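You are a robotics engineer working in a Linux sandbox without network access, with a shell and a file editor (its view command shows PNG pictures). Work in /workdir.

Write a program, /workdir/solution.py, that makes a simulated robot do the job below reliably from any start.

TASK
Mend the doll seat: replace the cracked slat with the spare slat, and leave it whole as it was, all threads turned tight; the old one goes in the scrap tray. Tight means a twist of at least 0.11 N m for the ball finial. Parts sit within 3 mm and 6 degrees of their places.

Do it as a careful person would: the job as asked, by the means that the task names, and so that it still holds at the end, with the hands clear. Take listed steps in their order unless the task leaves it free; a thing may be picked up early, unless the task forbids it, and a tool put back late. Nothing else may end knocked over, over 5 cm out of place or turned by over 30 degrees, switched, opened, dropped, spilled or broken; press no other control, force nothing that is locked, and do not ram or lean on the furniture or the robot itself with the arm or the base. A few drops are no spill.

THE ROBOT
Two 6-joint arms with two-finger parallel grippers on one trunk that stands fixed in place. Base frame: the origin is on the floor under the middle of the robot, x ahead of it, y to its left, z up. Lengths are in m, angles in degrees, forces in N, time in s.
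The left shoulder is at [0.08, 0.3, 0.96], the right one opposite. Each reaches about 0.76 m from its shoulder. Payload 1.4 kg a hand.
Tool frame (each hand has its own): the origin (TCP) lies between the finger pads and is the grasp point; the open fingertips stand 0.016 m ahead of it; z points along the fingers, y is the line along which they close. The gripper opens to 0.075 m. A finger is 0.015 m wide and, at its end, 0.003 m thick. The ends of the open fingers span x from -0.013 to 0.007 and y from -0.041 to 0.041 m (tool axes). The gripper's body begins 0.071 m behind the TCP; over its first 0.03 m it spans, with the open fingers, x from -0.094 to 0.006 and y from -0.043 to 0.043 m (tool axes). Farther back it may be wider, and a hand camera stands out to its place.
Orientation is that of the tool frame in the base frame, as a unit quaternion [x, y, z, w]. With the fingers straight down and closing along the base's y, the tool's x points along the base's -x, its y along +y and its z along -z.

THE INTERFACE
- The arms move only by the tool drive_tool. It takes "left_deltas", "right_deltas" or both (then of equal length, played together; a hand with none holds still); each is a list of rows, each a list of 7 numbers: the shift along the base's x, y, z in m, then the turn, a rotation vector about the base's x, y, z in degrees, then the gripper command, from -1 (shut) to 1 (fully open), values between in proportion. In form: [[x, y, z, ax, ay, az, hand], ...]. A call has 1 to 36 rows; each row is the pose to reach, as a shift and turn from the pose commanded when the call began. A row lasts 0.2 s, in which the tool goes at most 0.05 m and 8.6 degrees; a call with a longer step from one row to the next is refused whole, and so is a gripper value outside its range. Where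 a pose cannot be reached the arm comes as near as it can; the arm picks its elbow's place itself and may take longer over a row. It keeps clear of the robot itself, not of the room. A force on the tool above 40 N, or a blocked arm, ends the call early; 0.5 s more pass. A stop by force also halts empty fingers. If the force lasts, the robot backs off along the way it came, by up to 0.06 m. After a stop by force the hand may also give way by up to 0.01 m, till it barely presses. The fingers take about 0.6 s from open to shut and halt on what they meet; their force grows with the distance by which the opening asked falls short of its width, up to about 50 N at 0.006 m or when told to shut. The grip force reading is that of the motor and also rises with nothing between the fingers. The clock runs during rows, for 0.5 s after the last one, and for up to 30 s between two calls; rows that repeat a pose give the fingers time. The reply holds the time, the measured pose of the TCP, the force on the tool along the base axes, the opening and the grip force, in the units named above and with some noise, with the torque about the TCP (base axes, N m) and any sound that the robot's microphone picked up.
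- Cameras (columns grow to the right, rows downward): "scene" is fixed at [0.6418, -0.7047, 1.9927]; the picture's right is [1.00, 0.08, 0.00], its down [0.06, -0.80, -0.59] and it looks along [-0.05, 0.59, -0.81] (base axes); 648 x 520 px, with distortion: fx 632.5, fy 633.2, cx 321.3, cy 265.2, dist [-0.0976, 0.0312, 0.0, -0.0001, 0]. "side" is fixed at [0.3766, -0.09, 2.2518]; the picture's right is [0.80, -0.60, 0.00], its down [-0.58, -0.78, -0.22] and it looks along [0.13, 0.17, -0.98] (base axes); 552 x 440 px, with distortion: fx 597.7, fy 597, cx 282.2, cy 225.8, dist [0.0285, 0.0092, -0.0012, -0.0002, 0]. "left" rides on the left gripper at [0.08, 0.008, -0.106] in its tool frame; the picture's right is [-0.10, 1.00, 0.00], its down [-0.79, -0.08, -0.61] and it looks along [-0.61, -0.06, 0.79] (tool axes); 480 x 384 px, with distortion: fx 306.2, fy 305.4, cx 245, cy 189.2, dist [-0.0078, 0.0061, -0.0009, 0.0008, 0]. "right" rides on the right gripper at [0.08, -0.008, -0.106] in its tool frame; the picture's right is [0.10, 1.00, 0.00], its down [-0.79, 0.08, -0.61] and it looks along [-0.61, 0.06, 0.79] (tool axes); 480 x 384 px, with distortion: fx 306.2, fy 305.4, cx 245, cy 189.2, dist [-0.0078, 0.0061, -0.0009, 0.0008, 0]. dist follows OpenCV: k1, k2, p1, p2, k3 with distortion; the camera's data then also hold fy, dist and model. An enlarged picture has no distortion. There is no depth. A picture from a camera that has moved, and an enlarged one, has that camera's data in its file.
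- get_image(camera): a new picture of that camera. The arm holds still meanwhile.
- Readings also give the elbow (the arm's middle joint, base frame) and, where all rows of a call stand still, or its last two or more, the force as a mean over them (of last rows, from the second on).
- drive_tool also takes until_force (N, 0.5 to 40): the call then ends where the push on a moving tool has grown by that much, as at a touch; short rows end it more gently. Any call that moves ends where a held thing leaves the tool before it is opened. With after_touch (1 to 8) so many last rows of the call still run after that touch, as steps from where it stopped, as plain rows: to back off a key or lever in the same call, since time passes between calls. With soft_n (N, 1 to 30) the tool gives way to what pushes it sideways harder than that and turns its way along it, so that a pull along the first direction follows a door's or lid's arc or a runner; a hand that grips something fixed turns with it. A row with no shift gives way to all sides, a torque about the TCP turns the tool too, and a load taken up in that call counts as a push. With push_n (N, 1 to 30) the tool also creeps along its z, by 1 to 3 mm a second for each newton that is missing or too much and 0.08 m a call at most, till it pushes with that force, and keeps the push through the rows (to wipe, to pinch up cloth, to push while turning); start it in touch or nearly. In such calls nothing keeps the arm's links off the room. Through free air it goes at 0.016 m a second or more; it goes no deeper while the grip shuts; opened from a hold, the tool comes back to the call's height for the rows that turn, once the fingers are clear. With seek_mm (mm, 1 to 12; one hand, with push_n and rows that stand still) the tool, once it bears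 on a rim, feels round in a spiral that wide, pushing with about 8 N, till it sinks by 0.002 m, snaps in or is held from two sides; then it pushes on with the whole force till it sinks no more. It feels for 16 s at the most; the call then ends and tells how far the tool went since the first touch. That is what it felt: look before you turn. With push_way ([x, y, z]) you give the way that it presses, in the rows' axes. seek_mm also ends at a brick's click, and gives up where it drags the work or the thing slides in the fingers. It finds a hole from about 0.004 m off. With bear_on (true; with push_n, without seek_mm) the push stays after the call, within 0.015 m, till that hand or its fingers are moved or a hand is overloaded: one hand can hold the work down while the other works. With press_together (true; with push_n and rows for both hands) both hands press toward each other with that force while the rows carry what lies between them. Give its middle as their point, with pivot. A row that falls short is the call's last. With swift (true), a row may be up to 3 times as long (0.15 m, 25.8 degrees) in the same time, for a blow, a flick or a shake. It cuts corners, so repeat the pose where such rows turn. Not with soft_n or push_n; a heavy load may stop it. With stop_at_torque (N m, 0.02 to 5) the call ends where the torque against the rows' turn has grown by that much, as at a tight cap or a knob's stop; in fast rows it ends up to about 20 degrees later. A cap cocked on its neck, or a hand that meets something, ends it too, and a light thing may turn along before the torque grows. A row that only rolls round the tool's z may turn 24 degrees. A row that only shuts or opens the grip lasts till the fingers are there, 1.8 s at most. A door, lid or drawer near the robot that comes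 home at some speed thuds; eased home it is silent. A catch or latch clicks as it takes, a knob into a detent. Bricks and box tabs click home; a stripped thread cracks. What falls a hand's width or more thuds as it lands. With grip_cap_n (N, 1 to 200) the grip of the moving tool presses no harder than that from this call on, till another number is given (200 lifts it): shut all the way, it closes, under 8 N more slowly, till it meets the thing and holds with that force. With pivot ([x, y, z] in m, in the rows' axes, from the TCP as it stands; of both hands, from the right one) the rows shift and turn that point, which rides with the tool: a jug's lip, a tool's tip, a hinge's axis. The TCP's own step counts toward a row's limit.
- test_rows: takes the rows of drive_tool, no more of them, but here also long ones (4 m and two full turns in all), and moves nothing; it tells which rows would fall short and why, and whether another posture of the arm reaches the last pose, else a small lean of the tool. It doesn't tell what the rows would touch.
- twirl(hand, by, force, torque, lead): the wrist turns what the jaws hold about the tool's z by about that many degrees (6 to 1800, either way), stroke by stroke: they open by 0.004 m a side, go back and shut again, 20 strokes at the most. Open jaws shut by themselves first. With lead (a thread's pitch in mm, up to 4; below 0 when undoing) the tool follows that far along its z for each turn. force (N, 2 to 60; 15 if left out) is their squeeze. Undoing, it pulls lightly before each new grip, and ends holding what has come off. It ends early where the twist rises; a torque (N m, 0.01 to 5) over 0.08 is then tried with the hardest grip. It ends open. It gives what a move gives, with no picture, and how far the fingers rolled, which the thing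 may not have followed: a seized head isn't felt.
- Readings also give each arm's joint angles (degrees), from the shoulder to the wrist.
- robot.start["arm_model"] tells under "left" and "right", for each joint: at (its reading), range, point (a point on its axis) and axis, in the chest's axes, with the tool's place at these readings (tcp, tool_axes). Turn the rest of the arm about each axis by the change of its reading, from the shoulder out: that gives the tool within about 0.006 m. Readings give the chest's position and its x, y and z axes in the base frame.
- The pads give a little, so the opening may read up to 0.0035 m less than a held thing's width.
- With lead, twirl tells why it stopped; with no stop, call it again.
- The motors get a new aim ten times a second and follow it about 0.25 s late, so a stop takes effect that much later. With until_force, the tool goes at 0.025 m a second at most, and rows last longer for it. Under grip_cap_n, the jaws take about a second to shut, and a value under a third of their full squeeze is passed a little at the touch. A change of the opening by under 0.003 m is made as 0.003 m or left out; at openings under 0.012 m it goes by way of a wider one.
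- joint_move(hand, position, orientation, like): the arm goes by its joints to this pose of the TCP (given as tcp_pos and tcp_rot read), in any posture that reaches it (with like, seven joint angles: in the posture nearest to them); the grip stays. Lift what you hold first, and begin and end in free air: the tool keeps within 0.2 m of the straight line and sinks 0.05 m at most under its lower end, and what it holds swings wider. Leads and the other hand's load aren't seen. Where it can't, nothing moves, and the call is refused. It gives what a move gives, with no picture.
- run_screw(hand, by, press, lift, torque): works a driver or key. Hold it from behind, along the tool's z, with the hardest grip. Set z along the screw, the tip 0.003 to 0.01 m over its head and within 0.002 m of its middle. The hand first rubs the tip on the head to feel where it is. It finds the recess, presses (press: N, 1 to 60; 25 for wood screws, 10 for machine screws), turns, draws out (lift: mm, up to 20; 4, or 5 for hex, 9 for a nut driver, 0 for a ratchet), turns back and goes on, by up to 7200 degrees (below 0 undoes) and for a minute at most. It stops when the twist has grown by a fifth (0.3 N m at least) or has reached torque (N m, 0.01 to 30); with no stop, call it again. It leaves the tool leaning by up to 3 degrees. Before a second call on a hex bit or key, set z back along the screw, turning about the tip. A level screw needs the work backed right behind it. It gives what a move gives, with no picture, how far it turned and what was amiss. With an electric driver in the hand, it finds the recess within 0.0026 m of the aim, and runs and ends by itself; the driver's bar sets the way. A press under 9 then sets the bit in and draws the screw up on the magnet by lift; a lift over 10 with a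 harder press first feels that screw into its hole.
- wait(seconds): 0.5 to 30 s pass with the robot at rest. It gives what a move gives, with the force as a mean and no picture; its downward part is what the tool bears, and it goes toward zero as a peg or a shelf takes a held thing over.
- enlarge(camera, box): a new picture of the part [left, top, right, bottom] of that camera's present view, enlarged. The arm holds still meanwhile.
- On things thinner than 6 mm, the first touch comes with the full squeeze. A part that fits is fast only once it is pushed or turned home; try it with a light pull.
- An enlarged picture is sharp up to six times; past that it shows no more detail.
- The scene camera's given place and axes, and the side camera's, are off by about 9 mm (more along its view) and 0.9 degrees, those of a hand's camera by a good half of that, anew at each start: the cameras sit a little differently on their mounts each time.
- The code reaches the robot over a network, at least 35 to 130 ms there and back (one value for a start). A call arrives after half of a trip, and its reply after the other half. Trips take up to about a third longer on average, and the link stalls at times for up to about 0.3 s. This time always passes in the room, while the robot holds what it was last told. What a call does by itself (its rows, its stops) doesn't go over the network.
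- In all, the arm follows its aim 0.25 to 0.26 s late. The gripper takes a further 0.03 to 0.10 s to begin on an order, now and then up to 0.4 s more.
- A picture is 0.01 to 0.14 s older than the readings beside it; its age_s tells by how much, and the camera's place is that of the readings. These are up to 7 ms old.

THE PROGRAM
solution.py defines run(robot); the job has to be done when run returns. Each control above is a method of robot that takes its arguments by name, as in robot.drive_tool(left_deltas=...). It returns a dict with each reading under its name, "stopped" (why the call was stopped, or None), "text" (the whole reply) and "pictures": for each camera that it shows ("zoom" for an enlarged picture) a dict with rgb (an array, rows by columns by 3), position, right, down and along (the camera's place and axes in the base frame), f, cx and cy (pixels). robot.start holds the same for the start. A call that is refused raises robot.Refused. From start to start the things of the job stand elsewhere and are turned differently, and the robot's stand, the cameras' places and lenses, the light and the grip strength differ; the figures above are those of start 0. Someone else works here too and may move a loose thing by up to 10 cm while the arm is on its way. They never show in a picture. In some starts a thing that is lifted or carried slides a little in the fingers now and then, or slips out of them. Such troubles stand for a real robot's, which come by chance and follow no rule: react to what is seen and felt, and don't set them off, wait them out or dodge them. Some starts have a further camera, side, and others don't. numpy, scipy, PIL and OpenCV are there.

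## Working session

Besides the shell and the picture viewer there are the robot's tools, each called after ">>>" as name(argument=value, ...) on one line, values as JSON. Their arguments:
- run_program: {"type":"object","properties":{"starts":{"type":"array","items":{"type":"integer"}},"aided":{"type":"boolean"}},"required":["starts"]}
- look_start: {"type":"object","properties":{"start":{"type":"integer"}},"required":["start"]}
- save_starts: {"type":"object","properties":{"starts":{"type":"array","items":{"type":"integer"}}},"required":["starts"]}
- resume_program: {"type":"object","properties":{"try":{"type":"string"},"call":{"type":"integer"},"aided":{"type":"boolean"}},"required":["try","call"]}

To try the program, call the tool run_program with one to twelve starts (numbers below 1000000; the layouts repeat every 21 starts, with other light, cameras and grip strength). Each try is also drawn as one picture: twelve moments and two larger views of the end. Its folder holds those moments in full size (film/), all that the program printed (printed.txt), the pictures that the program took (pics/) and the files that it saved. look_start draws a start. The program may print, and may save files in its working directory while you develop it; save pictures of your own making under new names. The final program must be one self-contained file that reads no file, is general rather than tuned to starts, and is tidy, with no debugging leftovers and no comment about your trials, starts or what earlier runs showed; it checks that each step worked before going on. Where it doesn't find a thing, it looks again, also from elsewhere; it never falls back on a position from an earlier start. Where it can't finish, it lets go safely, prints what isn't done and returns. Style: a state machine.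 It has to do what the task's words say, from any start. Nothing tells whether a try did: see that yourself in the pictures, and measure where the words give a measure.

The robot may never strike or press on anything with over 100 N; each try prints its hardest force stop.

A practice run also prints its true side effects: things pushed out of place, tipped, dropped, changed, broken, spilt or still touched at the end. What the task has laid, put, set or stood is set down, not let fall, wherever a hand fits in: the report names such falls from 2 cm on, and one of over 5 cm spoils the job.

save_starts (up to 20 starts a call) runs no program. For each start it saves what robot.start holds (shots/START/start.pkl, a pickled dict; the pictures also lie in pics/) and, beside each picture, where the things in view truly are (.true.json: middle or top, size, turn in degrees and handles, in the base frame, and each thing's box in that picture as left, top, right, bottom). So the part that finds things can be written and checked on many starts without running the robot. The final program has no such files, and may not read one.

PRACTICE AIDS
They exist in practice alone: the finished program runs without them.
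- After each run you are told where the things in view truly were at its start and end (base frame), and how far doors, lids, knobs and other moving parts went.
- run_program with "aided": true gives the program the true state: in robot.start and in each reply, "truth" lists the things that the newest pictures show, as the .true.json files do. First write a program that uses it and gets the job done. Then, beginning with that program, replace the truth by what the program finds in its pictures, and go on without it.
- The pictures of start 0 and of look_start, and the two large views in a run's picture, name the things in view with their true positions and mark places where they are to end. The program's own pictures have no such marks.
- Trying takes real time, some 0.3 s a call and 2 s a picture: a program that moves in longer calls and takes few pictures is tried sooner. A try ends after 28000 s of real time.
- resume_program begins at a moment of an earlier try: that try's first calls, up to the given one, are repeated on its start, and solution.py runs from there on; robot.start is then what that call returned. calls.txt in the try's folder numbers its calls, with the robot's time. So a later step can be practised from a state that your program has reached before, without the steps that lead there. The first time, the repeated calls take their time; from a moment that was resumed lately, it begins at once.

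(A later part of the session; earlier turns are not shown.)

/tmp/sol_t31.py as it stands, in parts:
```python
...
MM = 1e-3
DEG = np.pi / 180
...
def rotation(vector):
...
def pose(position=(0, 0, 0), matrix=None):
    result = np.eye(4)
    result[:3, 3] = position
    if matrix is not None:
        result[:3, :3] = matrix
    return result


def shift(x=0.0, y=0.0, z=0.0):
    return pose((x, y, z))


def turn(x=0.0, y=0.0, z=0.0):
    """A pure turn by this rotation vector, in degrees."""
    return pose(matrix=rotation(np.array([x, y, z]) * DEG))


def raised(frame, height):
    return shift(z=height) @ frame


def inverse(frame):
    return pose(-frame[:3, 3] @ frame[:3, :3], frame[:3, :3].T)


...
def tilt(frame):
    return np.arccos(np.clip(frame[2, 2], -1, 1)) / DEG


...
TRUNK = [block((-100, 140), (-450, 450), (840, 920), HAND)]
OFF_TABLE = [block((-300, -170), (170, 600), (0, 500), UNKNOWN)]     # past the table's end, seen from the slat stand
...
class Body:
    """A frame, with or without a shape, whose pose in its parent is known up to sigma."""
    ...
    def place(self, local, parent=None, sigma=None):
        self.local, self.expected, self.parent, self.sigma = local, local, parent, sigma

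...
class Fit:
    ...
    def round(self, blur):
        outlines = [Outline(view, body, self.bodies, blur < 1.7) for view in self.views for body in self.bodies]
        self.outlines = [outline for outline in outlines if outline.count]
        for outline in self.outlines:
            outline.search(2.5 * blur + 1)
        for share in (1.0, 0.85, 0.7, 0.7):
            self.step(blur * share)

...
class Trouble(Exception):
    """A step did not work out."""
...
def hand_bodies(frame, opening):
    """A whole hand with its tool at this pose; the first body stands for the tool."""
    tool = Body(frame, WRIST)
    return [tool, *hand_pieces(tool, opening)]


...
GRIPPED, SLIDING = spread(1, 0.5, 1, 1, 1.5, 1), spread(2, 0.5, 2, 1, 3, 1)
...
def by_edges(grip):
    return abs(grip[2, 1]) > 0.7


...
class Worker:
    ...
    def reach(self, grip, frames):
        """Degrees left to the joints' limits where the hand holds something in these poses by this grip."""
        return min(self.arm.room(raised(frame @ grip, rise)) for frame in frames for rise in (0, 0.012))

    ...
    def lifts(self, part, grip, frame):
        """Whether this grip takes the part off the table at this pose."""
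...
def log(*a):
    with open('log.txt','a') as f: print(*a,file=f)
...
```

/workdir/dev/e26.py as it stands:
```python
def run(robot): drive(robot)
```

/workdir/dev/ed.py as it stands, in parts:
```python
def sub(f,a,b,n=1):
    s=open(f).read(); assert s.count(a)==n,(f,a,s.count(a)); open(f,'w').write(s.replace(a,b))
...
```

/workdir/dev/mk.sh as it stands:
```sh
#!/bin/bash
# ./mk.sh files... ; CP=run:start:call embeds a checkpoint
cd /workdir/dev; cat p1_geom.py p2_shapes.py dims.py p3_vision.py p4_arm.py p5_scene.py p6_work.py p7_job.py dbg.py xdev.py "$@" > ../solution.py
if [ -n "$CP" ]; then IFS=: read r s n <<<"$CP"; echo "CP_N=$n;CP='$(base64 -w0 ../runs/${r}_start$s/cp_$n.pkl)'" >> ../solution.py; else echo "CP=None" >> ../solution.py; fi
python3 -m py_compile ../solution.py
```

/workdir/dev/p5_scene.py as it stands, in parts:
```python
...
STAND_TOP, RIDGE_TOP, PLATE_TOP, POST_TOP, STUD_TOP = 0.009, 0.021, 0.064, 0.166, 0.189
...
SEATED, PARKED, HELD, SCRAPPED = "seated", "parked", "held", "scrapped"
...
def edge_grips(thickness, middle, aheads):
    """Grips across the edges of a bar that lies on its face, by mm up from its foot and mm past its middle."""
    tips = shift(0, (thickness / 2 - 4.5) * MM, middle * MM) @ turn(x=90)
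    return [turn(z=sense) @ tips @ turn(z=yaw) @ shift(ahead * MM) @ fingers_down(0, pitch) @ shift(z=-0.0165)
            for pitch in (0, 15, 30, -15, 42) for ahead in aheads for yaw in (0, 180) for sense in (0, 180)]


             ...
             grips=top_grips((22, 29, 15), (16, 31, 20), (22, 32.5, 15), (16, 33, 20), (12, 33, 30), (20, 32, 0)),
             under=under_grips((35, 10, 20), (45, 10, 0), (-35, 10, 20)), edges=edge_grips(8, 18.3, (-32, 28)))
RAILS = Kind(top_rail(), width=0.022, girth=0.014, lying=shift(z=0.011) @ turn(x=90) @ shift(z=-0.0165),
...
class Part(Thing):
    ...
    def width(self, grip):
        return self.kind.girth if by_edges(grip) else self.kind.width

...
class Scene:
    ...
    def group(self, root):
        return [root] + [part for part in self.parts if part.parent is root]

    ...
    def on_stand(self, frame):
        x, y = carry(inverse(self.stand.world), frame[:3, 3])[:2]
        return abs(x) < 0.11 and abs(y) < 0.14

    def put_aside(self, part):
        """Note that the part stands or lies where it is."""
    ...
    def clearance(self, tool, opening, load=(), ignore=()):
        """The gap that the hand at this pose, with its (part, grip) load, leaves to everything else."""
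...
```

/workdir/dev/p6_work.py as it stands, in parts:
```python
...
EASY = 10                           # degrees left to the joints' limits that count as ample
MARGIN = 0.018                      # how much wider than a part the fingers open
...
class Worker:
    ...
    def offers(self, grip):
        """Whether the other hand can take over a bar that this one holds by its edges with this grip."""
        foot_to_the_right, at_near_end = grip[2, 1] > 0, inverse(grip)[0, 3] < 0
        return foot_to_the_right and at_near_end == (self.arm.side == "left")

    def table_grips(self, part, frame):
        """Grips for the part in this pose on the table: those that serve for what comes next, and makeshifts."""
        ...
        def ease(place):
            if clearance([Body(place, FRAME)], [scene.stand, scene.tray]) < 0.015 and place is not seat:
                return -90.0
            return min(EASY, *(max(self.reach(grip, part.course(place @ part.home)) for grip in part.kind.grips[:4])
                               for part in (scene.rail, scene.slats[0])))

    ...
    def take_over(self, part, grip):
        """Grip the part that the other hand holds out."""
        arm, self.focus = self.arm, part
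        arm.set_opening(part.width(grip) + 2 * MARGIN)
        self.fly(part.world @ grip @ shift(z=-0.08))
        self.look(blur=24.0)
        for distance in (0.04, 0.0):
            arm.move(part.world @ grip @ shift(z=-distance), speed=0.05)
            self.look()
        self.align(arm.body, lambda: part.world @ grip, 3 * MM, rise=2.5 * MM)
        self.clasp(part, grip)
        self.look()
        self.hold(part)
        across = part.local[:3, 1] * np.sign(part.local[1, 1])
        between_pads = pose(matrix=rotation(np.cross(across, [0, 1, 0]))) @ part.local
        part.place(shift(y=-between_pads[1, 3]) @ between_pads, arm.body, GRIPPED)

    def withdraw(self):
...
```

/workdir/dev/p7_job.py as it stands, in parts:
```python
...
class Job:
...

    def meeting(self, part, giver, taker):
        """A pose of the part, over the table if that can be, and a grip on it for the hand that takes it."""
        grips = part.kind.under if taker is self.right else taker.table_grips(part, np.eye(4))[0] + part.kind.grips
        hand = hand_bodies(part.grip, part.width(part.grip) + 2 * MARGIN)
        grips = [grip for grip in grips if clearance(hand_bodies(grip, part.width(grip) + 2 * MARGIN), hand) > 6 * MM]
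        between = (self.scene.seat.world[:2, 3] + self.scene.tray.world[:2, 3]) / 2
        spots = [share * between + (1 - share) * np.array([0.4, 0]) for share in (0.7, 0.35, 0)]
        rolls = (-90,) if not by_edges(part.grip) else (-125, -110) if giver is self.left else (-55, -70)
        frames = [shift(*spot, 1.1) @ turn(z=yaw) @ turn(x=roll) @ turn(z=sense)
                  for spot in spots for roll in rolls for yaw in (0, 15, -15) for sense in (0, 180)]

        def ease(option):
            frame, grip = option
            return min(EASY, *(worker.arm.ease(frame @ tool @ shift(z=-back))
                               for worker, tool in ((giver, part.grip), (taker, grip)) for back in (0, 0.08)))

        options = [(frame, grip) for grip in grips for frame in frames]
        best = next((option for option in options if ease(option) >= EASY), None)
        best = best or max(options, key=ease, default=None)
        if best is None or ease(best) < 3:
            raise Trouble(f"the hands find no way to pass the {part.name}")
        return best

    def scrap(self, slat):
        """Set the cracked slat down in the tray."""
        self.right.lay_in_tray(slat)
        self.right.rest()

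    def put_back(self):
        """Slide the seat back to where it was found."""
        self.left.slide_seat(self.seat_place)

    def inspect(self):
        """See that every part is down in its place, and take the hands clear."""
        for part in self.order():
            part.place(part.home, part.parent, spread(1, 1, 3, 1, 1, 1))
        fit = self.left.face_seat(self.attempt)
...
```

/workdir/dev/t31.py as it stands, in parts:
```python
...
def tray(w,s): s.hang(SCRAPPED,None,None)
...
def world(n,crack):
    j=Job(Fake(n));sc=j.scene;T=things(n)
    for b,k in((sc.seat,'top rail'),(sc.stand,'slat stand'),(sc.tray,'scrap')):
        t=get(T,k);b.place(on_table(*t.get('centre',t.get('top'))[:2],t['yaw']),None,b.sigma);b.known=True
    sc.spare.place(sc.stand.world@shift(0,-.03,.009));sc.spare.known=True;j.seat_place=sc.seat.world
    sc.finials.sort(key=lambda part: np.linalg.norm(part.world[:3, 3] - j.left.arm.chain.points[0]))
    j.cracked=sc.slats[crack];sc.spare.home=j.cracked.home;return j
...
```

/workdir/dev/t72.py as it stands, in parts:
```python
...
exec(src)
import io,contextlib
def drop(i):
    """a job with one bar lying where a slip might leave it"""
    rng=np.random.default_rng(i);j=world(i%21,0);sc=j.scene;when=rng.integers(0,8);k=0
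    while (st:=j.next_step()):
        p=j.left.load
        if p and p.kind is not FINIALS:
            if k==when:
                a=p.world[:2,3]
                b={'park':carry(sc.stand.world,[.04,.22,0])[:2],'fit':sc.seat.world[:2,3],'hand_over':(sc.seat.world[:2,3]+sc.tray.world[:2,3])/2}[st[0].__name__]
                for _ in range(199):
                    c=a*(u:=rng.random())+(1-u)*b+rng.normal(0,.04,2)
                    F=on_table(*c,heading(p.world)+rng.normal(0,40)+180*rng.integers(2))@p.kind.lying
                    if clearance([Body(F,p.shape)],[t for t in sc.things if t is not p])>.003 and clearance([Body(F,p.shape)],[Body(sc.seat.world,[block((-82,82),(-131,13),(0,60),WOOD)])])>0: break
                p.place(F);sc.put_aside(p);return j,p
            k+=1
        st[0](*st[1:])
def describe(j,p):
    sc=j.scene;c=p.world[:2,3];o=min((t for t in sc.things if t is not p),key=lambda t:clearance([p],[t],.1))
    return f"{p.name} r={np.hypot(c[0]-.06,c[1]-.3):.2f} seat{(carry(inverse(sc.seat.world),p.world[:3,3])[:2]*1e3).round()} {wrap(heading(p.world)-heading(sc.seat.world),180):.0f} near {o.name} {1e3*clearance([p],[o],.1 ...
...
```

```bash
cd /workdir/dev; sed -i 's/^import io,contextlib/import io,contextlib\ndef recover(j): j.upset=False\nJob.recover=recover/' t72.py; (timeout 560 python3 t72.py 0 21 > /tmp/o1.txt 2>&1 &) ; timeout 560 python3 t72.py 21 42 > /tmp/o2.txt 2>&1; sleep 10; cat /tmp/o1.txt /tmp/o2.txt
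```

```text
0 False middle slat r=0.32 seat[-75.  74.] 18 near slat stand 4 | fetc:ms park:ms park:ms park:ms park:ms park:ms | {'park: there is no room for the middle slat'}
1 False lowest slat r=0.57 seat[77. 65.] -44 near seat 7 | fetc:ls fetc:ls fetc:ls fetc:ls fetc:ls | {'fetch: the lowest slat is out of reach'}
2 False top slat r=0.48 seat[21. 92.] -1 near seat 45 | fetc:ts fetc:ts park:ts fetc:ts hand:ts hand:ts | {'hand_over: the hands find no way to pass the top slat', 'fetch: the top slat is out of reach'}
3 False top slat r=0.39 seat[-57. 115.] 56 near slat stand 6 | fetc:ts park:ts fetc:ts hand:ts hand:ts hand:ts | {'hand_over: the hands find no way to pass the top slat'}
4 False spare slat r=0.36 seat[-21. 172.] 75 near right finial 4 | fetc:ss hand:ss hand:ss hand:ss hand:ss hand:ss | {'hand_over: the hands find no way to pass the spare slat'}
5 True spare slat r=0.37 seat[ 3. 46.] -18 near seat 12 | fetc:ss fetc:ss fetc:ss hand:ss hand:ssR fit:ss | {'fetch: the spare slat is out of reach'}
6 True lowest slat r=0.54 seat[  47. -189.] 15 near scrap tray 21 | fetc:ls scra:lsR fetc:ss fit:ss fetc:ms fit:ms | 
7 False top slat r=0.42 seat[-17.  99.] -73 near right finial 21 | fetc:ts hand:ts hand:ts hand:ts hand:ts hand:ts | {'hand_over: the hands find no way to pass the top slat'}
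8 False spare slat r=0.31 seat[-35. 125.] 21 near slat stand 15 | fetc:ss park:ss fetc:ss hand:ss hand:ss hand:ss | {'hand_over: the hands find no way to pass the spare slat'}
9 True lowest slat r=0.52 seat[104. -53.] -79 near seat 11 | fetc:ls scra:lsR fetc:ss park:ss fetc:ss fit:ss | 
10 False middle slat r=0.43 seat[-69.  27.] 51 near seat 8 | fetc:ms fetc:ms fetc:ms fetc:ms fetc:ms | {'fetch: the middle slat is out of reach'}
11 False top slat r=0.42 seat[-151.   76.] -71 near right finial 4 | remo:ms park:ms remo:ls hand:ls scra:lsR fetc:ss | {'fetch: the top slat is out of reach'}
12 False spare slat r=0.44 seat[-157.   49.] 50 near slat stand 24 | fetc:ss park:ss park:ss park:ss park:ss park:ss | {'park: there is no room for the spare slat'}
13 False top slat r=0.42 seat[-85.  65.] 12 near slat stand 6 | fetc:ts fetc:ts fetc:ts fetc:ts park:ts fetc:ts | {'hand_over: the hands find no way to pass the top slat', 'fetch: the top slat is out of reach'}
14 False top slat r=0.47 seat[-198.   60.] 23 near slat stand 6 | remo:ms park:ms remo:ls hand:ls scra:lsR fetc:ss | {'hand_over: the hands find no way to pass the top slat'}
15 False top rail r=0.53 seat[ 59. 223.] -67 near right finial 29 | fetc:tr fetc:tr fetc:tr fetc:tr fetc:tr | {'fetch: the top rail is out of reach'}
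16 False spare slat r=0.31 seat[-405.    6.] 57 near slat stand -4 | fetc:ss fetc:ss fetc:ss fetc:ss fetc:ss | {'fetch: the spare slat is out of reach'}
17 False spare slat r=0.44 seat[-84.  26.] 86 near seat 14 | fetc:ss park:ss park:ss park:ss park:ss park:ss | {'park: there is no room for the spare slat'}
18 True top slat r=0.34 seat[42. 66.] -5 near slat stand 6 | fetc:ts hand:ts hand:tsR fit:ts fetc:tr fit:tr | 
19 False spare slat r=0.28 seat[-187.  135.] -44 near slat stand -4 | fetc:ss fetc:ss fetc:ss fetc:ss fetc:ss | {'fetch: the spare slat is out of reach'}
20 False top rail r=0.52 seat[-210.   92.] 59 near slat stand 7 | fetc:tr park:tr fetc:tr hand:tr hand:tr hand:tr | {'hand_over: the hands find no way to pass the top rail'}
21 False middle slat r=0.46 seat[56. 21.] -7 near top rail 11 | remo:ls hand:ls scra:lsR fetc:ss park:ss fetc:ss | {'fetch: the middle slat is out of reach'}
22 False middle slat r=0.34 seat[-163.    5.] -82 near slat stand 27 | fetc:ms park:ms park:ms park:ms park:ms park:ms | {'park: there is no room for the middle slat'}
23 False top rail r=0.41 seat[-71. 161.] 60 near slat stand 10 | remo:ts park:ts remo:ms park:ms remo:ls hand:ls | {'hand_over: the hands find no way to pass the top rail'}
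24 False lowest slat r=0.61 seat[172. -32.] -28 near seat 20 | fetc:ls fetc:ls fetc:ls fetc:ls fetc:ls | {'fetch: the lowest slat is out of reach'}
25 False spare slat r=0.25 seat[-134.  243.] -64 near slat stand -4 | fetc:ss fetc:ss fetc:ss fetc:ss fetc:ss | {'fetch: the spare slat is out of reach'}
26 False middle slat r=0.38 seat[  3. 145.] 15 near right finial 7 | fetc:ms park:ms fetc:ms hand:ms hand:ms hand:ms | {'hand_over: the hands find no way to pass the middle slat'}
27 False top rail r=0.41 seat[-6. 91.] -17 near slat stand 26 | remo:ts park:ts remo:ms park:ms remo:ls hand:ls | {'hand_over: the hands find no way to pass the top rail'}
28 True spare slat r=0.33 seat[-112.  103.] -82 near slat stand 17 | fetc:ss hand:ss hand:ssR fit:ss fetc:ms fit:ms | 
29 True top slat r=0.36 seat[10. 63.] -17 near seat 29 | fetc:ts hand:ts hand:tsR fit:ts fetc:tr fit:tr | 
30 False top rail r=0.33 seat[-70. 236.] 72 near slat stand 11 | remo:ts park:ts remo:ms park:ms remo:ls hand:ls | {'hand_over: the hands find no way to pass the top rail'}
31 False spare slat r=0.51 seat[-572.   62.] 42 near top rail 30 | fetc:ss hand:ss hand:ss hand:ss hand:ss hand:ss | {'hand_over: the hands find no way to pass the spare slat'}
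32 False top rail r=0.51 seat[-300.  201.] -77 near slat stand 72 | fetc:tr park:tr fetc:tr hand:tr hand:tr hand:tr | {'hand_over: the hands find no way to pass the top rail'}
33 True top rail r=0.46 seat[-127.   52.] 85 near seat 47 | fetc:tr hand:tr hand:trR fit:tr fetc:lf fit:lf | 
34 False top rail r=0.52 seat[ -6. 127.] 26 near right finial 26 | remo:ts park:ts remo:ms park:ms remo:ls hand:ls | {'hand_over: the hands find no way to pass the top rail'}
35 False top rail r=0.45 seat[-283.   34.] 26 near right finial 16 | remo:ts park:ts remo:ms park:ms remo:ls hand:ls | {'hand_over: the hands find no way to pass the top rail'}
36 False lowest slat r=0.63 seat[ 159. -105.] -4 near seat 44 | fetc:ls fetc:ls fetc:ls fetc:ls fetc:ls | {'fetch: the lowest slat is out of reach'}
37 False top slat r=0.47 seat[-76.  84.] 1 near seat 40 | remo:ms park:ms remo:ls hand:ls scra:lsR fetc:ss | {'hand_over: the hands find no way to pass the top slat'}
38 False top slat r=0.40 seat[-187.  -14.] -19 near slat stand 9 | remo:ms park:ms remo:ls hand:ls scra:lsR fetc:ss | {'hand_over: the hands find no way to pass the top slat'}
39 False top slat r=0.39 seat[85. 49.] 11 near right finial 10 | fetc:ts park:ts fetc:ts hand:ts hand:ts hand:ts | {'hand_over: the hands find no way to pass the top slat'}
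40 False spare slat r=0.50 seat[ -4. 265.] -48 near top rail 14 | fetc:ss fetc:ss fetc:ss fetc:ss fetc:ss | {'fetch: the spare slat is out of reach'}
41 False middle slat r=0.49 seat[-235.   58.] 10 near top slat 7 | fetc:ms hand:ms hand:ms hand:ms hand:ms hand:ms | {'hand_over: the hands find no way to pass the middle slat'}
```

```bash
cd /workdir/dev; cat > t73.py <<'E'
exec(open('t31.py').read().split("def play")[0])
j=world(2,0);sc=j.scene
for p in (sc.slats[1],sc.rail):
  for giver,taker in ((j.left,j.right),(j.right,j.left)):
    for g in [g for g in p.kind.edges if giver.offers(g)][::2]:
        grips=p.kind.under if taker is j.right else p.kind.grips
        hand=hand_bodies(g,p.width(g)+2*MARGIN)
        C=[round(1e3*clearance(hand_bodies(u,p.width(u)+2*MARGIN),hand)) for u in grips]
        p.place(inverse(g),giver.arm.body);p.status=HELD
        try: fr,u=j.meeting(p,giver,taker);r=(fr[:3,3].round(2),[round(w.arm.ease(fr@t@shift(z=-b))) for w,t in((giver,g),(taker,u)) for b in (0,.08)])
        except Trouble as e: r='none'
        print(p.name,giver.arm.side,round(np.degrees(np.arcsin(g[0,2]))),C,r)
E
python3 t73.py
```

```text
middle slat left 0 [7, -5, 19, -1, -4, 6] none
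middle slat left 15 [16, -6, 31, -6, -6, 16] (array([0.4, 0. , 1.1]), [30, 14, 31, 23])
middle slat left 30 [25, -6, 40, -5, -6, 24] (array([0.47, 0.04, 1.1 ]), [38, 24, 17, 22])
middle slat left -15 [-3, -6, 3, 4, -4, -4] none
middle slat left 42 [19, -6, 40, -3, -6, 30] (array([0.54, 0.08, 1.1 ]), [25, 19, 24, 44])
middle slat right 0 [11, -3, 11, -4, 11, -4, 11, -5, 13, -3, 2, -3] none
middle slat right 15 [4, -5, 4, -5, 5, -4, 4, -5, 5, -4, -4, -5] none
middle slat right 30 [-3, -6, -3, -5, -2, -6, -2, -5, -2, -5, -5, -4] none
middle slat right -15 [16, -4, 15, -4, 16, -4, 16, -3, 17, -4, 6, -1] none
middle slat right 42 [-5, -5, -5, -5, -5, -5, -4, -5, -5, -5, -5, -5] none
top rail left 0 [14, -3, 17, -4, -6, 14] none
top rail left 15 [32, -6, 40, -4, -7, 30] (array([0.4, 0. , 1.1]), [26, 8, 30, 21])
top rail left 30 [33, -6, 40, -6, -5, 40] (array([0.47, 0.04, 1.1 ]), [32, 15, 19, 22])
top rail left -15 [-5, -4, -4, -4, -5, -5] none
top rail left 42 [35, -5, 40, -6, 3, 40] (array([0.47, 0.04, 1.1 ]), [51, 36, 19, 22])
top rail right 0 [27, 4, 37, -1, 40, -2] none
top rail right 15 [21, -6, 30, -6, 30, -6] none
top rail right 30 [11, -6, 16, -6, 13, -5] (array([0.4, 0. , 1.1]), [26, 20, 43, 23])
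top rail right -15 [33, 12, 40, 8, 40, 6] none
top rail right 42 [3, -5, 7, -6, 8, -4] (array([0.47, 0.04, 1.1 ]), [13, 20, 47, 31])
```

```bash
cd /workdir/dev; cat > t74.py <<'E'
exec(open('t31.py').read().split("def play")[0])
j=world(2,0);sc=j.scene
p=sc.rail
for giver,taker in ((j.left,j.right),(j.right,j.left)):
    G=[g for g in p.kind.edges if giver.offers(g)][::2]
    u=(p.kind.under if taker is j.right else p.kind.grips)[2]
    R=[]
    for x,z,pitch,roll in product((.4,.48),(1.1,),(0,20,35),(-150,-135,-120,-105) if giver is j.left else (-30,-45,-60,-75)):
        fr=shift(x,0,z)@turn(y=-pitch)@turn(x=roll)
        e=lambda w,t:round(min(w.arm.ease(fr@t@shift(z=-b)) for b in (0,.08)))
        print(giver.arm.side,x,z,pitch,roll,[e(giver,g) for g in G],e(taker,u))
E
python3 t74.py
```

```text
left 0.4 1.1 0 -150 [17, 41, 55, -23, 48] -90
left 0.4 1.1 0 -135 [-2, 22, 38, -90, 48] -90
left 0.4 1.1 0 -120 [-90, 0, 19, -90, 30] -90
left 0.4 1.1 0 -105 [-90, -90, -4, -90, 11] 15
left 0.4 1.1 20 -150 [36, 47, 34, 7, 23] -90
left 0.4 1.1 20 -135 [27, 48, 49, -2, 38] -12
left 0.4 1.1 20 -120 [11, 32, 48, -90, 49] 22
left 0.4 1.1 20 -105 [-14, 12, 29, -90, 37] 18
left 0.4 1.1 35 -150 [39, 38, 19, 27, 7] 5
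left 0.4 1.1 35 -135 [46, 49, 31, 21, 18] 28
left 0.4 1.1 35 -120 [33, 52, 44, 10, 31] 38
left 0.4 1.1 35 -105 [16, 35, 37, -11, 24] 20
left 0.48 1.1 0 -150 [4, 38, 54, -90, 54] -90
left 0.48 1.1 0 -135 [-90, 16, 40, -90, 53] -90
left 0.48 1.1 0 -120 [-90, -90, 19, -90, 35] -90
left 0.48 1.1 0 -105 [-90, -90, -90, -90, 16] -90
left 0.48 1.1 20 -150 [34, 42, 43, -90, 30] -90
left 0.48 1.1 20 -135 [21, 50, 57, -90, 43] -90
left 0.48 1.1 20 -120 [1, 33, 54, -90, 57] -90
left 0.48 1.1 20 -105 [-90, 13, 37, -90, 49] -5
left 0.48 1.1 35 -150 [37, 45, 29, 16, 17] -90
left 0.48 1.1 35 -135 [46, 59, 38, 11, 25] -90
left 0.48 1.1 35 -120 [33, 58, 49, -15, 35] 7
left 0.48 1.1 35 -105 [16, 42, 51, -90, 40] 18
right 0.4 1.1 0 -30 [-90, 35, 53, -90, 55] 1
right 0.4 1.1 0 -45 [-90, -5, 37, -90, 52] 24
right 0.4 1.1 0 -60 [-90, -90, 7, -90, 34] 44
right 0.4 1.1 0 -75 [-90, -90, -90, -90, 7] 31
right 0.4 1.1 20 -30 [14, 42, 58, -90, 46] 33
right 0.4 1.1 20 -45 [-90, 37, 59, -90, 59] 51
right 0.4 1.1 20 -60 [-90, 10, 45, -90, 61] 49
right 0.4 1.1 20 -75 [-90, -90, 24, -90, 48] 33
right 0.4 1.1 35 -30 [36, 45, 47, -90, 34] 55
right 0.4 1.1 35 -45 [21, 53, 58, -90, 43] 52
right 0.4 1.1 35 -60 [-12, 41, 63, -90, 54] 40
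right 0.4 1.1 35 -75 [-90, 19, 51, -90, 41] 29
right 0.48 1.1 0 -30 [-90, -11, 34, -90, 50] -90
right 0.48 1.1 0 -45 [-90, -90, 8, -90, 33] 18
right 0.48 1.1 0 -60 [-90, -90, -90, -90, 10] 41
right 0.48 1.1 0 -75 [-90, -90, -90, -90, -90] 29
right 0.48 1.1 20 -30 [-90, 26, 52, -90, 59] 34
right 0.48 1.1 20 -45 [-90, 4, 40, -90, 56] 52
right 0.48 1.1 20 -60 [-90, -90, 23, -90, 45] 45
right 0.48 1.1 20 -75 [-90, -90, -4, -90, 31] 30
right 0.48 1.1 35 -30 [-1, 42, 56, -90, 46] 60
right 0.48 1.1 35 -45 [-90, 32, 57, -90, 54] 61
right 0.48 1.1 35 -60 [-90, 17, 47, -90, 63] 47
right 0.48 1.1 35 -75 [-90, -90, 34, -90, 53] 31
```

```bash
cd /workdir/dev; python3 - <<'E'
from ed import *
sub('p6_work.py','''        return foot_to_the_right and at_near_end == (self.arm.side == "left")
''','''        return at_near_end if self.arm.side == "left" else foot_to_the_right and not at_near_end
''')
between('p7_job.py','    def meeting(self','    def scrap(self','''    def meeting(self, part, giver, taker):
        """A pose of the part, over the table if that can be, and a grip on it for the hand that takes it."""
        if taker is self.right:
            grips = part.kind.under + [grip @ shift(z=0.012) for grip in part.kind.edges if taker.offers(grip)]
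        else:
            grips = taker.table_grips(part, np.eye(4))[0] + part.kind.grips
        hand = hand_bodies(part.grip, part.width(part.grip) + 2 * MARGIN)
        grips = [grip for grip in grips if grip[0, 0] * part.grip[0, 0] > 0
                 and clearance(hand_bodies(grip, part.width(grip) + 2 * MARGIN), hand) > 6 * MM]
        between = (self.scene.seat.world[:2, 3] + self.scene.tray.world[:2, 3]) / 2
        spots = [share * between + (1 - share) * np.array([0.4, 0]) for share in (0.7, 0.35, 0)]
        slants = product((0, 20, 35), (0, 15, -15)) if by_edges(part.grip) else [(0, 0)]
        frames = [shift(*spot, 1.1) @ turn(z=yaw) @ turn(y=-pitch) @ turn(x=roll)
                  for (pitch, roll), spot, yaw in product(slants, spots, (0, 15, -15))]

        def squared(grip):
            """The part turned so that both cameras look ahead along it, and each hand comes from its own side."""
            sense = turn(z=180 * (grip[0, 0] > 0))
            leftward = (sense @ (grip - part.grip))[:3, 2] * (1 if taker is self.right else -1)
            return turn(x=-np.arctan2(leftward[2], leftward[1]) / DEG) @ sense

        def ease(option):
            frame, grip = option
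            tools = (giver, frame @ part.grip), (taker, frame @ grip)
            if min(tilt(tool) for _, tool in tools) < 70:
                return -90.0
            return min(EASY, *(worker.arm.ease(tool @ shift(z=-back)) for worker, tool in tools for back in (0, 0.08)))

        options = [(frame @ squared(grip), grip) for grip in grips for frame in frames]
        best = next((option for option in options if ease(option) >= EASY), None)
        best = best or max(options, key=ease, default=None)
        if best is None or ease(best) < 3:
            raise Trouble(f"the hands find no way to pass the {part.name}")
        return best

''')
sub('p6_work.py','''        across = part.local[:3, 1] * np.sign(part.local[1, 1])
        between_pads = pose(matrix=rotation(np.cross(across, [0, 1, 0]))) @ part.local
        part.place(shift(y=-between_pads[1, 3]) @ between_pads, arm.body, GRIPPED)
''','''        between_pads = pose(matrix=rotation(np.cross((part.local @ grip)[:3, 1], [0, 1, 0]))) @ part.local
        part.place(shift(y=-(between_pads @ grip)[1, 3]) @ between_pads, arm.body, GRIPPED)
''')
E
cat > t73.py <<'E'
exec(open('t31.py').read().split("def play")[0])
j=world(2,0);sc=j.scene
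for p in (sc.slats[1],sc.rail):
  for giver,taker in ((j.left,j.right),(j.right,j.left)):
    for g in [g for g in p.kind.edges if giver.offers(g)][::2]+(p.kind.grips if giver is j.left else p.kind.under)[::2]:
        p.place(inverse(g),giver.arm.body);p.status=HELD;t0=time.time()
        try: fr,u=j.meeting(p,giver,taker);r=(fr[:3,3].round(2),fr[:3,0].round(2),fr[:3,2].round(2),by_edges(u),(u[:3,3]*1e3).round(),[round(w.arm.ease(fr@t@shift(z=-b))) for w,t in((giver,g),(taker,u)) for b in (0,.08)])
        except Trouble as e: r='none',
        print(p.name[-4:],giver.arm.side,round(g[2,1]),round(np.degrees(np.arcsin(-g[0,2]*np.sign(g[0,0])))),*r,round(time.time()-t0,1))
E
./mk.sh e26.py; cp ../solution.py /tmp/sol_t31.py; cp final.py ../solution.py; python3 t73.py
```

```text
slat left 1 0 [0.47 0.04 1.1 ] [0.94 0.   0.34] [ 0.25  0.68 -0.68] False [35.  0. 10.] [31, 12, 26, 34] 0.5
slat left -1 0 [0.47 0.04 1.1 ] [-0.97 -0.26  0.  ] [0. 0. 1.] True [-26.   4.  18.] [25, 14, 28, 25] 1.8
slat left 1 15 [0.4 0.  1.1] [1. 0. 0.] [ 0.    0.7  -0.72] False [35.  0. 10.] [38, 21, 34, 26] 0.1
slat left -1 15 [0.47 0.04 1.1 ] [-1.  0.  0.] [0. 0. 1.] True [-27.   5.  18.] [24, 12, 28, 24] 0.9
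slat left 1 30 [0.47 0.04 1.1 ] [ 0.97 -0.26  0.  ] [ 0.19  0.71 -0.68] False [35.  0. 10.] [36, 19, 21, 25] 0.1
slat left -1 30 [0.47 0.04 1.1 ] [-0.97  0.26  0.  ] [0. 0. 1.] True [-28.   5.  18.] [23, 11, 28, 23] 0.1
slat left 1 -15 none 0.0
slat left -1 -15 [0.4 0.  1.1] [-0.91 -0.24 -0.34] [-0.33 -0.09  0.94] True [-26.   4.  18.] [20, 8, 27, 13] 10.2
slat left 1 42 [0.47 0.04 1.1 ] [ 0.97 -0.26  0.  ] [ 0.2   0.76 -0.62] False [35.  0. 10.] [53, 39, 29, 35] 0.1
slat left -1 42 [0.54 0.08 1.1 ] [-0.97  0.26  0.  ] [0. 0. 1.] True [-28.   5.  18.] [28, 19, 26, 26] 0.1
slat left 0 15 [0.47 0.04 1.1 ] [1. 0. 0.] [0. 1. 0.] False [35.  0. 10.] [22, 10, 28, 28] 0.1
slat left 0 20 [0.54 0.08 1.1 ] [1. 0. 0.] [0. 1. 0.] False [35.  0. 10.] [21, 11, 28, 28] 0.0
slat left 0 15 [0.47 0.04 1.1 ] [0.97 0.26 0.  ] [-0.26  0.97  0.  ] False [35.  0. 10.] [28, 28, 25, 16] 0.1
slat left 0 20 [0.54 0.08 1.1 ] [1. 0. 0.] [0. 1. 0.] False [35.  0. 10.] [21, 10, 28, 28] 0.0
slat left 0 30 [0.54 0.08 1.1 ] [1. 0. 0.] [0. 1. 0.] False [35.  0. 10.] [28, 21, 28, 28] 0.0
slat left 0 0 [0.47 0.04 1.1 ] [0.97 0.26 0.  ] [-0.26  0.97  0.  ] False [35.  0. 10.] [23, 11, 25, 16] 0.1
slat right 1 0 [0.4 0.  1.1] [ 0.91 -0.24  0.34] [-0.06  0.73  0.68] False [-22.   0.  29.] [32, 22, 45, 29] 0.9
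slat right 1 15 none 0.3
slat right 1 30 none 0.3
slat right 1 -15 [0.4 0.  1.1] [ 0.79 -0.21  0.57] [-0.35  0.61  0.71] False [-22.   0.  29.] [35, 24, 57, 44] 1.4
slat right 1 42 none 0.3
slat right 0 20 [0.47 0.04 1.1 ] [1. 0. 0.] [0. 1. 0.] False [-22.   0.  29.] [28, 28, 22, 10] 0.4
slat right 0 0 [0.4 0.  1.1] [ 0.97 -0.26  0.  ] [0.26 0.97 0.  ] False [-12.   0.  33.] [28, 21, 28, 16] 0.8
slat right 0 20 [0.54 0.08 1.1 ] [1. 0. 0.] [0. 1. 0.] False [-12.   0.  33.] [28, 28, 28, 21] 0.3
rail left 1 0 [0.4 0.  1.1] [0.94 0.   0.34] [ 0.24  0.7  -0.67] False [40.  0.  0.] [44, 27, 36, 32] 0.6
rail left -1 0 [0.47 0.04 1.1 ] [-0.97 -0.26  0.  ] [0. 0. 1.] True [-57.  -2.   7.] [28, 16, 18, 10] 1.1
rail left 1 15 [0.47 0.04 1.1 ] [ 0.91 -0.24  0.34] [ 0.42  0.63 -0.66] False [40.  0.  0.] [47, 29, 20, 25] 0.5
rail left -1 15 [0.47 0.04 1.1 ] [-1.  0.  0.] [0. 0. 1.] True [-57.  -2.   7.] [26, 14, 28, 25] 0.9
rail left 1 30 [0.4 0.  1.1] [ 0.97 -0.26  0.  ] [ 0.19  0.73 -0.66] False [40.  0.  0.] [43, 27, 39, 28] 0.1
rail left -1 30 [0.47 0.04 1.1 ] [-0.97  0.26  0.  ] [0. 0. 1.] True [-58.  -2.   7.] [24, 11, 28, 23] 0.1
rail left 1 -15 none 0.0
rail left -1 -15 [0.4 0.  1.1] [-0.91 -0.24 -0.34] [-0.33 -0.09  0.94] True [-56.  -3.   7.] [23, 11, 30, 16] 2.6
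rail left 1 42 [0.47 0.04 1.1 ] [ 0.97 -0.26  0.  ] [ 0.21  0.77 -0.6 ] False [40.  0.  0.] [52, 38, 14, 16] 0.1
rail left -1 42 [0.54 0.08 1.1 ] [-0.97  0.26  0.  ] [0. 0. 1.] True [-58.  -2.   7.] [28, 18, 11, 25] 0.1
rail left 0 10 [0.4 0.  1.1] [1. 0. 0.] [0. 1. 0.] False [40.  0.  0.] [27, 14, 26, 15] 0.1
rail left 0 20 [0.47 0.04 1.1 ] [1. 0. 0.] [0. 1. 0.] False [40.  0.  0.] [28, 17, 28, 19] 0.1
rail left 0 30 [0.47 0.04 1.1 ] [1. 0. 0.] [0. 1. 0.] False [40.  0.  0.] [28, 28, 28, 19] 0.1
rail right 1 0 [0.4 0.  1.1] [ 0.91 -0.24  0.34] [-0.05  0.74  0.67] False [-35.   0.  20.] [24, 16, 41, 23] 0.8
rail right 1 15 [0.4 0.  1.1] [0.94 0.   0.34] [-0.24  0.71  0.66] False [-35.   0.  20.] [37, 36, 52, 37] 0.8
rail right 1 30 [0.4 0.  1.1] [1. 0. 0.] [0.   0.75 0.66] False [-35.   0.  20.] [35, 31, 33, 14] 0.3
rail right 1 -15 [0.4 0.  1.1] [ 0.79 -0.21  0.57] [-0.35  0.62  0.71] False [-35.   0.  20.] [22, 12, 53, 40] 1.4
rail right 1 42 [0.47 0.04 1.1 ] [1. 0. 0.] [0.   0.78 0.62] False [-35.   0.  20.] [19, 27, 42, 26] 0.3
rail right 0 10 [0.4 0.  1.1] [1. 0. 0.] [0. 1. 0.] False [-35.   0.  20.] [26, 15, 27, 14] 0.3
rail right 0 0 [0.47 0.04 1.1 ] [ 0.97 -0.26  0.  ] [0.26 0.97 0.  ] False [-30.   0.  20.] [28, 23, 22, 11] 0.5
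rail right 0 20 none 0.2
```

```bash
cd /workdir/dev; python3 - <<'E'
from ed import *
sub('p5_scene.py','edge_grips(8, 18.3, (-32, 28))','edge_grips(8, 18.3, (-32, 38))')
sub('p5_scene.py','(0, 15, 30, -15, 42)','(15, 0, 30, 42)')
sub('t72.py',"                    if clearance([Body(F,p.shape)],[t for t in sc.things if t is not p])>.003","                    if sc.on_stand(F): F=raised(F,RIDGE_TOP+.0032)\n                    if clearance([Body(F,p.shape)],[t for t in sc.things if t is not p])>.003")
sub('t72.py',"p.place(F);sc.put_aside(p);return j,p","p.place(raised(F,-.003*sc.on_stand(F)));sc.put_aside(p);return j,p")
E
cat > t75.py <<'E'
exec(open('t72.py').read().split("if __name__")[0])
for i in eval(sys.argv[1]):
    j,p=drop(i);sc=j.scene;print(i,describe(j,p));sc.leeway=.024
    for w in (j.left,j.right):
      for g in p.kind.edges:
        t=p.world@g
        if tilt(t)<90: continue
        if w.reach(g,[p.world])<-50: continue
        op=p.width(g)+MARGIN;H=hand_bodies(t,op)
        O=[o for o in sc.things if o is not p]+[Body(sc.stand.world,OFF_TABLE),Body(np.eye(4),TRUNK)]
        c=min((clearance([h],[o]),k,getattr(o,'name','off')) for o in O for k,h in enumerate(H))
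        print('   ',w.arm.side,w.offers(g),round(g[2,1]),'pitch',round(180-tilt(t)),'ease',round(w.arm.ease(t)),'reach',round(w.reach(g,[p.world,raised(p.world,.03)])),'clear',round(1e3*sc.clearance(t,op,ignore=[p])),round(c[0]*1e3),c[1:],w.lifts(p,g,p.world))
E
./mk.sh e26.py; cp ../solution.py /tmp/sol_t31.py; cp final.py ../solution.py; (timeout 560 python3 t72.py 0 21 > /tmp/o1.txt 2>&1 &) ; timeout 560 python3 t72.py 21 42 > /tmp/o2.txt 2>&1; sleep 10; cat /tmp/o1.txt /tmp/o2.txt | grep -v True | cut -d'|' -f1,3; cat /tmp/o1.txt /tmp/o2.txt | grep -c True
```

```text
1 False lowest slat r=0.57 seat[77. 65.] -44 near seat 7 | {'fetch: the lowest slat is out of reach'}
10 False middle slat r=0.43 seat[-69.  27.] 51 near seat 8 | {'fetch: the middle slat is out of reach'}
11 False top slat r=0.42 seat[-151.   76.] -71 near right finial 4 | {'fetch: the top slat is out of reach'}
17 False spare slat r=0.44 seat[-84.  26.] 86 near seat 14 | {'fetch: the spare slat is out of reach'}
21 False middle slat r=0.46 seat[56. 21.] -7 near top rail 11 | {'fetch: the middle slat is out of reach'}
24 False lowest slat r=0.61 seat[172. -32.] -28 near seat 20 | {'fetch: the lowest slat is out of reach'}
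36 False lowest slat r=0.63 seat[ 159. -105.] -4 near seat 44 | {'fetch: the lowest slat is out of reach'}
35
```

```bash
cd /workdir/dev; cat /tmp/o1.txt /tmp/o2.txt | grep True | cut -d'|' -f2 | cut -c1-50 | sed 's/:[a-z]*//g' | sort | uniq -c | sort -rn | head -20; python3 t75.py 11,24,36 | cut -c1-110
```

```text
     23  fetc hand handR fit fetc fit 
      5  remo park remo park remo hand 
      3  remo park remo hand scraR fetc 
      1  fetc scraR fetc park fetc fit 
      1  fetc scraR fetc fit fetc fit 
      1  fetc fetc park fetc hand handR 
      1  fetc fetc fetc park fetc hand 
11 top slat r=0.42 seat[-151.   76.] -71 near right finial 4
    left True 1 pitch 15 ease -21 reach -21 clear -4 -4 (1, 'right finial') False
    left True -1 pitch 15 ease 62 reach 55 clear 0 0 (0, 'seat') False
    left False 1 pitch 15 ease -14 reach -14 clear -18 -18 (3, 'seat') False
    left False -1 pitch 15 ease 49 reach 49 clear -8 -8 (2, 'right finial') False
    left True 1 pitch 0 ease -15 reach -15 clear -3 -3 (1, 'right finial') False
    left True -1 pitch 0 ease 45 reach 39 clear -5 -5 (0, 'seat') False
    left False 1 pitch 0 ease -8 reach -8 clear -28 -28 (0, 'seat') False
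    left False -1 pitch 0 ease 26 reach 27 clear -8 -8 (2, 'right finial') False
    left True 1 pitch 30 ease -27 reach -27 clear -7 -7 (1, 'right finial') False
    left True -1 pitch 30 ease 62 reach 62 clear -30 -30 (0, 'seat') False
    left False 1 pitch 30 ease -22 reach -22 clear 0 0 (2, 'seat') False
    left False -1 pitch 30 ease 66 reach 67 clear -9 -9 (0, 'seat') False
    left True -1 pitch 42 ease 53 reach 53 clear -24 -24 (0, 'seat') False
    left False 1 pitch 42 ease -29 reach -29 clear 6 6 (2, 'seat') False
    left False -1 pitch 42 ease 57 reach 57 clear -24 -24 (0, 'seat') False
24 lowest slat r=0.61 seat[172. -32.] -28 near seat 20
    left False 1 pitch 0 ease -36 reach -36 clear -33 -33 (0, 'seat') False
    left True -1 pitch 30 ease 29 reach 54 clear -38 -38 (0, 'seat') False
    left True -1 pitch 42 ease 48 reach 60 clear -35 -35 (0, 'seat') False
    left False -1 pitch 42 ease 18 reach 46 clear -25 -25 (0, 'seat') False
36 lowest slat r=0.63 seat[ 159. -105.] -4 near seat 44
    left True -1 pitch 30 ease 14 reach 45 clear -7 -7 (0, 'seat') False
    left True -1 pitch 42 ease 40 reach 56 clear -7 -7 (0, 'seat') False
    left False -1 pitch 42 ease -7 reach 25 clear -11 -11 (0, 'seat') False
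```

```bash
cd /workdir/dev; cat > t76.py <<'E'
import re,glob,sys,numpy as np
n=0
for f in sorted(glob.glob(f'/workdir/runs/{sys.argv[1]}_start*/log.txt')):
    tag=None;H=[]
    def flush():
        global n
        if H and tag and 'fit' in tag:
            n+=1;h=[x[2] for x in H]
            st=[i for i in range(1,len(h)-1) if h[i-1]-h[i]<min(30,h[i-1]-2)/2]
            exp={'spare':None}.get(0)
            if st or len(h)>6 or h[-1]>3.5 or (('top' in tag) and len(h)>3): print(f[14:26],tag,np.round(h).astype(int).tolist(),[round(x[4]) for x in H])
    for l in open(f):
        if l.startswith('## cp'): flush();tag=' '.join(l.split()[3:-1]);H=[]
        m=re.match(r'\d+ home \[(.*)\]',l)
        if m: H.append([float(x) for x in m.group(1).split()])
print(n)
E
python3 t76.py '0[67]?'; grep -n "" ../runs/071_start69/calls.txt | tail -3 | cut -c1-200; ls ../runs/071_start69/pics | wc -l
```

```text
063_start20/ fit spare slat [64, 36, 7, 5, 0] [1, 0, -1, -1, -1]
063_start36/ fit middle slat [41, 17, 5, 5] [-1, -1, -1, -1]
063_start42/ fit top slat [5, 5] [0, 0]
063_start43/ fit top slat [8, 8, 4, 3] [-1, -1, 0, 0]
068_start47/ fit spare slat [77] [-5]
068_start47/ fit middle slat [24, 24, 2, -5] [0, -1, 0, 2]
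068_start47/ fit top slat [3, 4] [1, 0]
068_start49/ fit top rail [5, 5] [1, 1]
068_start50/ fit top rail [4, 4] [1, 1]
068_start54/ fit spare slat [70, 42, 14, 7, 7, 7, 7] [-1, 0, -1, -1, -1, -1, -1]
068_start55/ fit spare slat [61, 33, 6, 5] [0, 0, 0, 0]
069_start46/ fit middle slat [27, 26, 4, -5] [0, 0, -1, 1]
133
1154:1154 1812.6 s drive_tool
1155:1155 1814.2 s drive_tool
1156:1156 1815.1 s joint_move
740
```

```bash
cd /workdir/dev; sed -n '/^class Fit/,/^def /p' p3_vision.py; grep -h " inspect " ../runs/06[89]_start*/log.txt | grep -v cp | cut -c1-220 | head -12
```

```text
class Fit:
    """Moves every body and camera that has a sigma until the modelled edges lie on the pictured ones."""

    def __init__(self, views, bodies, blur=8.0):
        self.views, self.bodies = views, bodies
        chains = [b for start in list(bodies) + [v.camera for v in views] for b in start.lineage()]
        self.free = [b for b in dict.fromkeys(chains) if b.sigma is not None]
        while blur > 1.0:
            self.round(blur)
            blur *= 0.55
        self.round(0.8)

    def round(self, blur):
        outlines = [Outline(view, body, self.bodies, blur < 1.7) for view in self.views for body in self.bodies]
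        self.outlines = [outline for outline in outlines if outline.count]
        for outline in self.outlines:
            outline.search(2.5 * blur + 1)
        for share in (1.0, 0.85, 0.7, 0.7):
            self.step(blur * share)

    def step(self, blur):
        trust = np.concatenate([body.sigma ** -2.0 for body in self.free])
        drift = np.concatenate([gap(np.eye(4), inverse(body.expected) @ body.local) for body in self.free])
        matrix, vector = np.diag(trust), -trust * drift
        for outline in self.outlines:
            miss, sure = outline.pull(blur)
            slopes = outline.slopes(self.free)
            weights = sure * np.where(outline.border, 1.0, 0.5) / (0.5 + blur) ** 2
            matrix += slopes.T @ (slopes * weights[:, None])
            vector += slopes.T @ (weights * miss)
        self.covariance = np.linalg.inv(matrix)
        for body, change in zip(self.free, (self.covariance @ vector).reshape(-1, 6)):
            body.local = body.local @ moved(np.eye(4), change)

    def support(self, *bodies):
        """How many of these bodies' expected border points lie on an edge, and how many are expected."""
        found = [outline.pull(1.0)[1][outline.border] > 0.5 for outline in self.outlines if outline.body in bodies]
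        found = np.concatenate(found) if found else np.zeros(0)
        return int(found.sum()), len(found)

    def score(self, bodies=None):
        """Edge points found, less those missed; creases count half."""
        return sum(((outline.pull(1.0)[1] - 0.4) * np.where(outline.border, 1.0, 0.5)).sum()
                   for outline in self.outlines if bodies is None or outline.body in bodies)


CELL = 0.008
AREA = np.stack(np.meshgrid(np.arange(-0.05, 1.05, CELL), np.arange(-0.6, 0.95, CELL), indexing="ij"), -1)


def marks(root, bodies):
2278 inspect [('spare ', 176, 176, -0.59), ('middle', 182, 183, 0.11), ('top sl', 96, 96, 0.43), ('top ra', 73, 73, 0.48), ('left f', 10, 10, 2.0), ('right ', 40, 41, 1.23)]
2492 inspect [('spare ', 185, 186, -0.7), ('middle', 190, 190, -0.31), ('top sl', 92, 92, 0.84), ('top ra', 60, 61, 0.82), ('left f', 17, 17, 1.23), ('right ', 40, 42, 1.09)]
2364 inspect [('spare ', 167, 169, -0.39), ('middle', 171, 171, -0.51), ('top sl', 86, 86, 0.58), ('top ra', 76, 78, 0.21), ('left f', 10, 11, 0.79), ('right ', 46, 48, 0.96)]
2235 inspect [('spare ', 154, 154, -1.41), ('middle', 163, 163, -0.3), ('top sl', 80, 80, -0.19), ('top ra', 73, 74, 0.07), ('left f', 0, 0, 0.0), ('right ', 55, 61, 0.56)]
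2105 inspect [('spare ', 176, 179, 0.39), ('middle', 177, 177, -0.03), ('top sl', 91, 91, 0.89), ('top ra', 62, 69, 1.63), ('left f', 38, 43, 1.61), ('right ', 24, 28, 1.31)]
2704 inspect [('spare ', 169, 171, -0.49), ('middle', 173, 173, -2.37), ('top sl', 94, 95, 0.87), ('top ra', 65, 76, 1.46), ('left f', 16, 19, 1.66), ('right ', 41, 45, 1.12)]
2329 inspect [('spare ', 181, 181, 0.96), ('middle', 177, 177, -1.65), ('top sl', 92, 93, 0.6), ('top ra', 65, 66, 1.11), ('left f', 21, 23, 1.77), ('right ', 32, 34, 1.87)]
2124 inspect [('spare ', 183, 184, 0.75), ('middle', 183, 184, 0.75), ('top sl', 93, 93, 0.87), ('top ra', 62, 62, 1.15), ('left f', 24, 27, 1.76), ('right ', 31, 33, 1.91)]
2358 inspect [('spare ', 172, 174, 0.57), ('middle', 172, 172, 0.13), ('top sl', 88, 88, 0.6), ('top ra', 67, 68, 1.24), ('left f', 29, 32, 1.65), ('right ', 36, 40, 1.86)]
2723 inspect [('spare ', 168, 168, -0.36), ('middle', 164, 164, -0.32), ('top sl', 89, 89, 0.48), ('top ra', 73, 76, 0.43), ('left f', 30, 32, 1.09), ('right ', 39, 40, 0.96)]
2656 inspect [('spare ', 177, 179, -0.39), ('middle', 177, 177, -0.42), ('top sl', 99, 99, 1.24), ('top ra', 61, 61, 0.93), ('left f', 13, 13, 1.49), ('right ', 44, 45, 0.96)]
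2522 inspect [('spare ', 173, 176, 0.26), ('middle', 178, 178, -0.95), ('top sl', 91, 91, 0.38), ('top ra', 60, 66, 1.07), ('left f', 35, 39, 1.44), ('right ', 22, 26, 1.44)]
```

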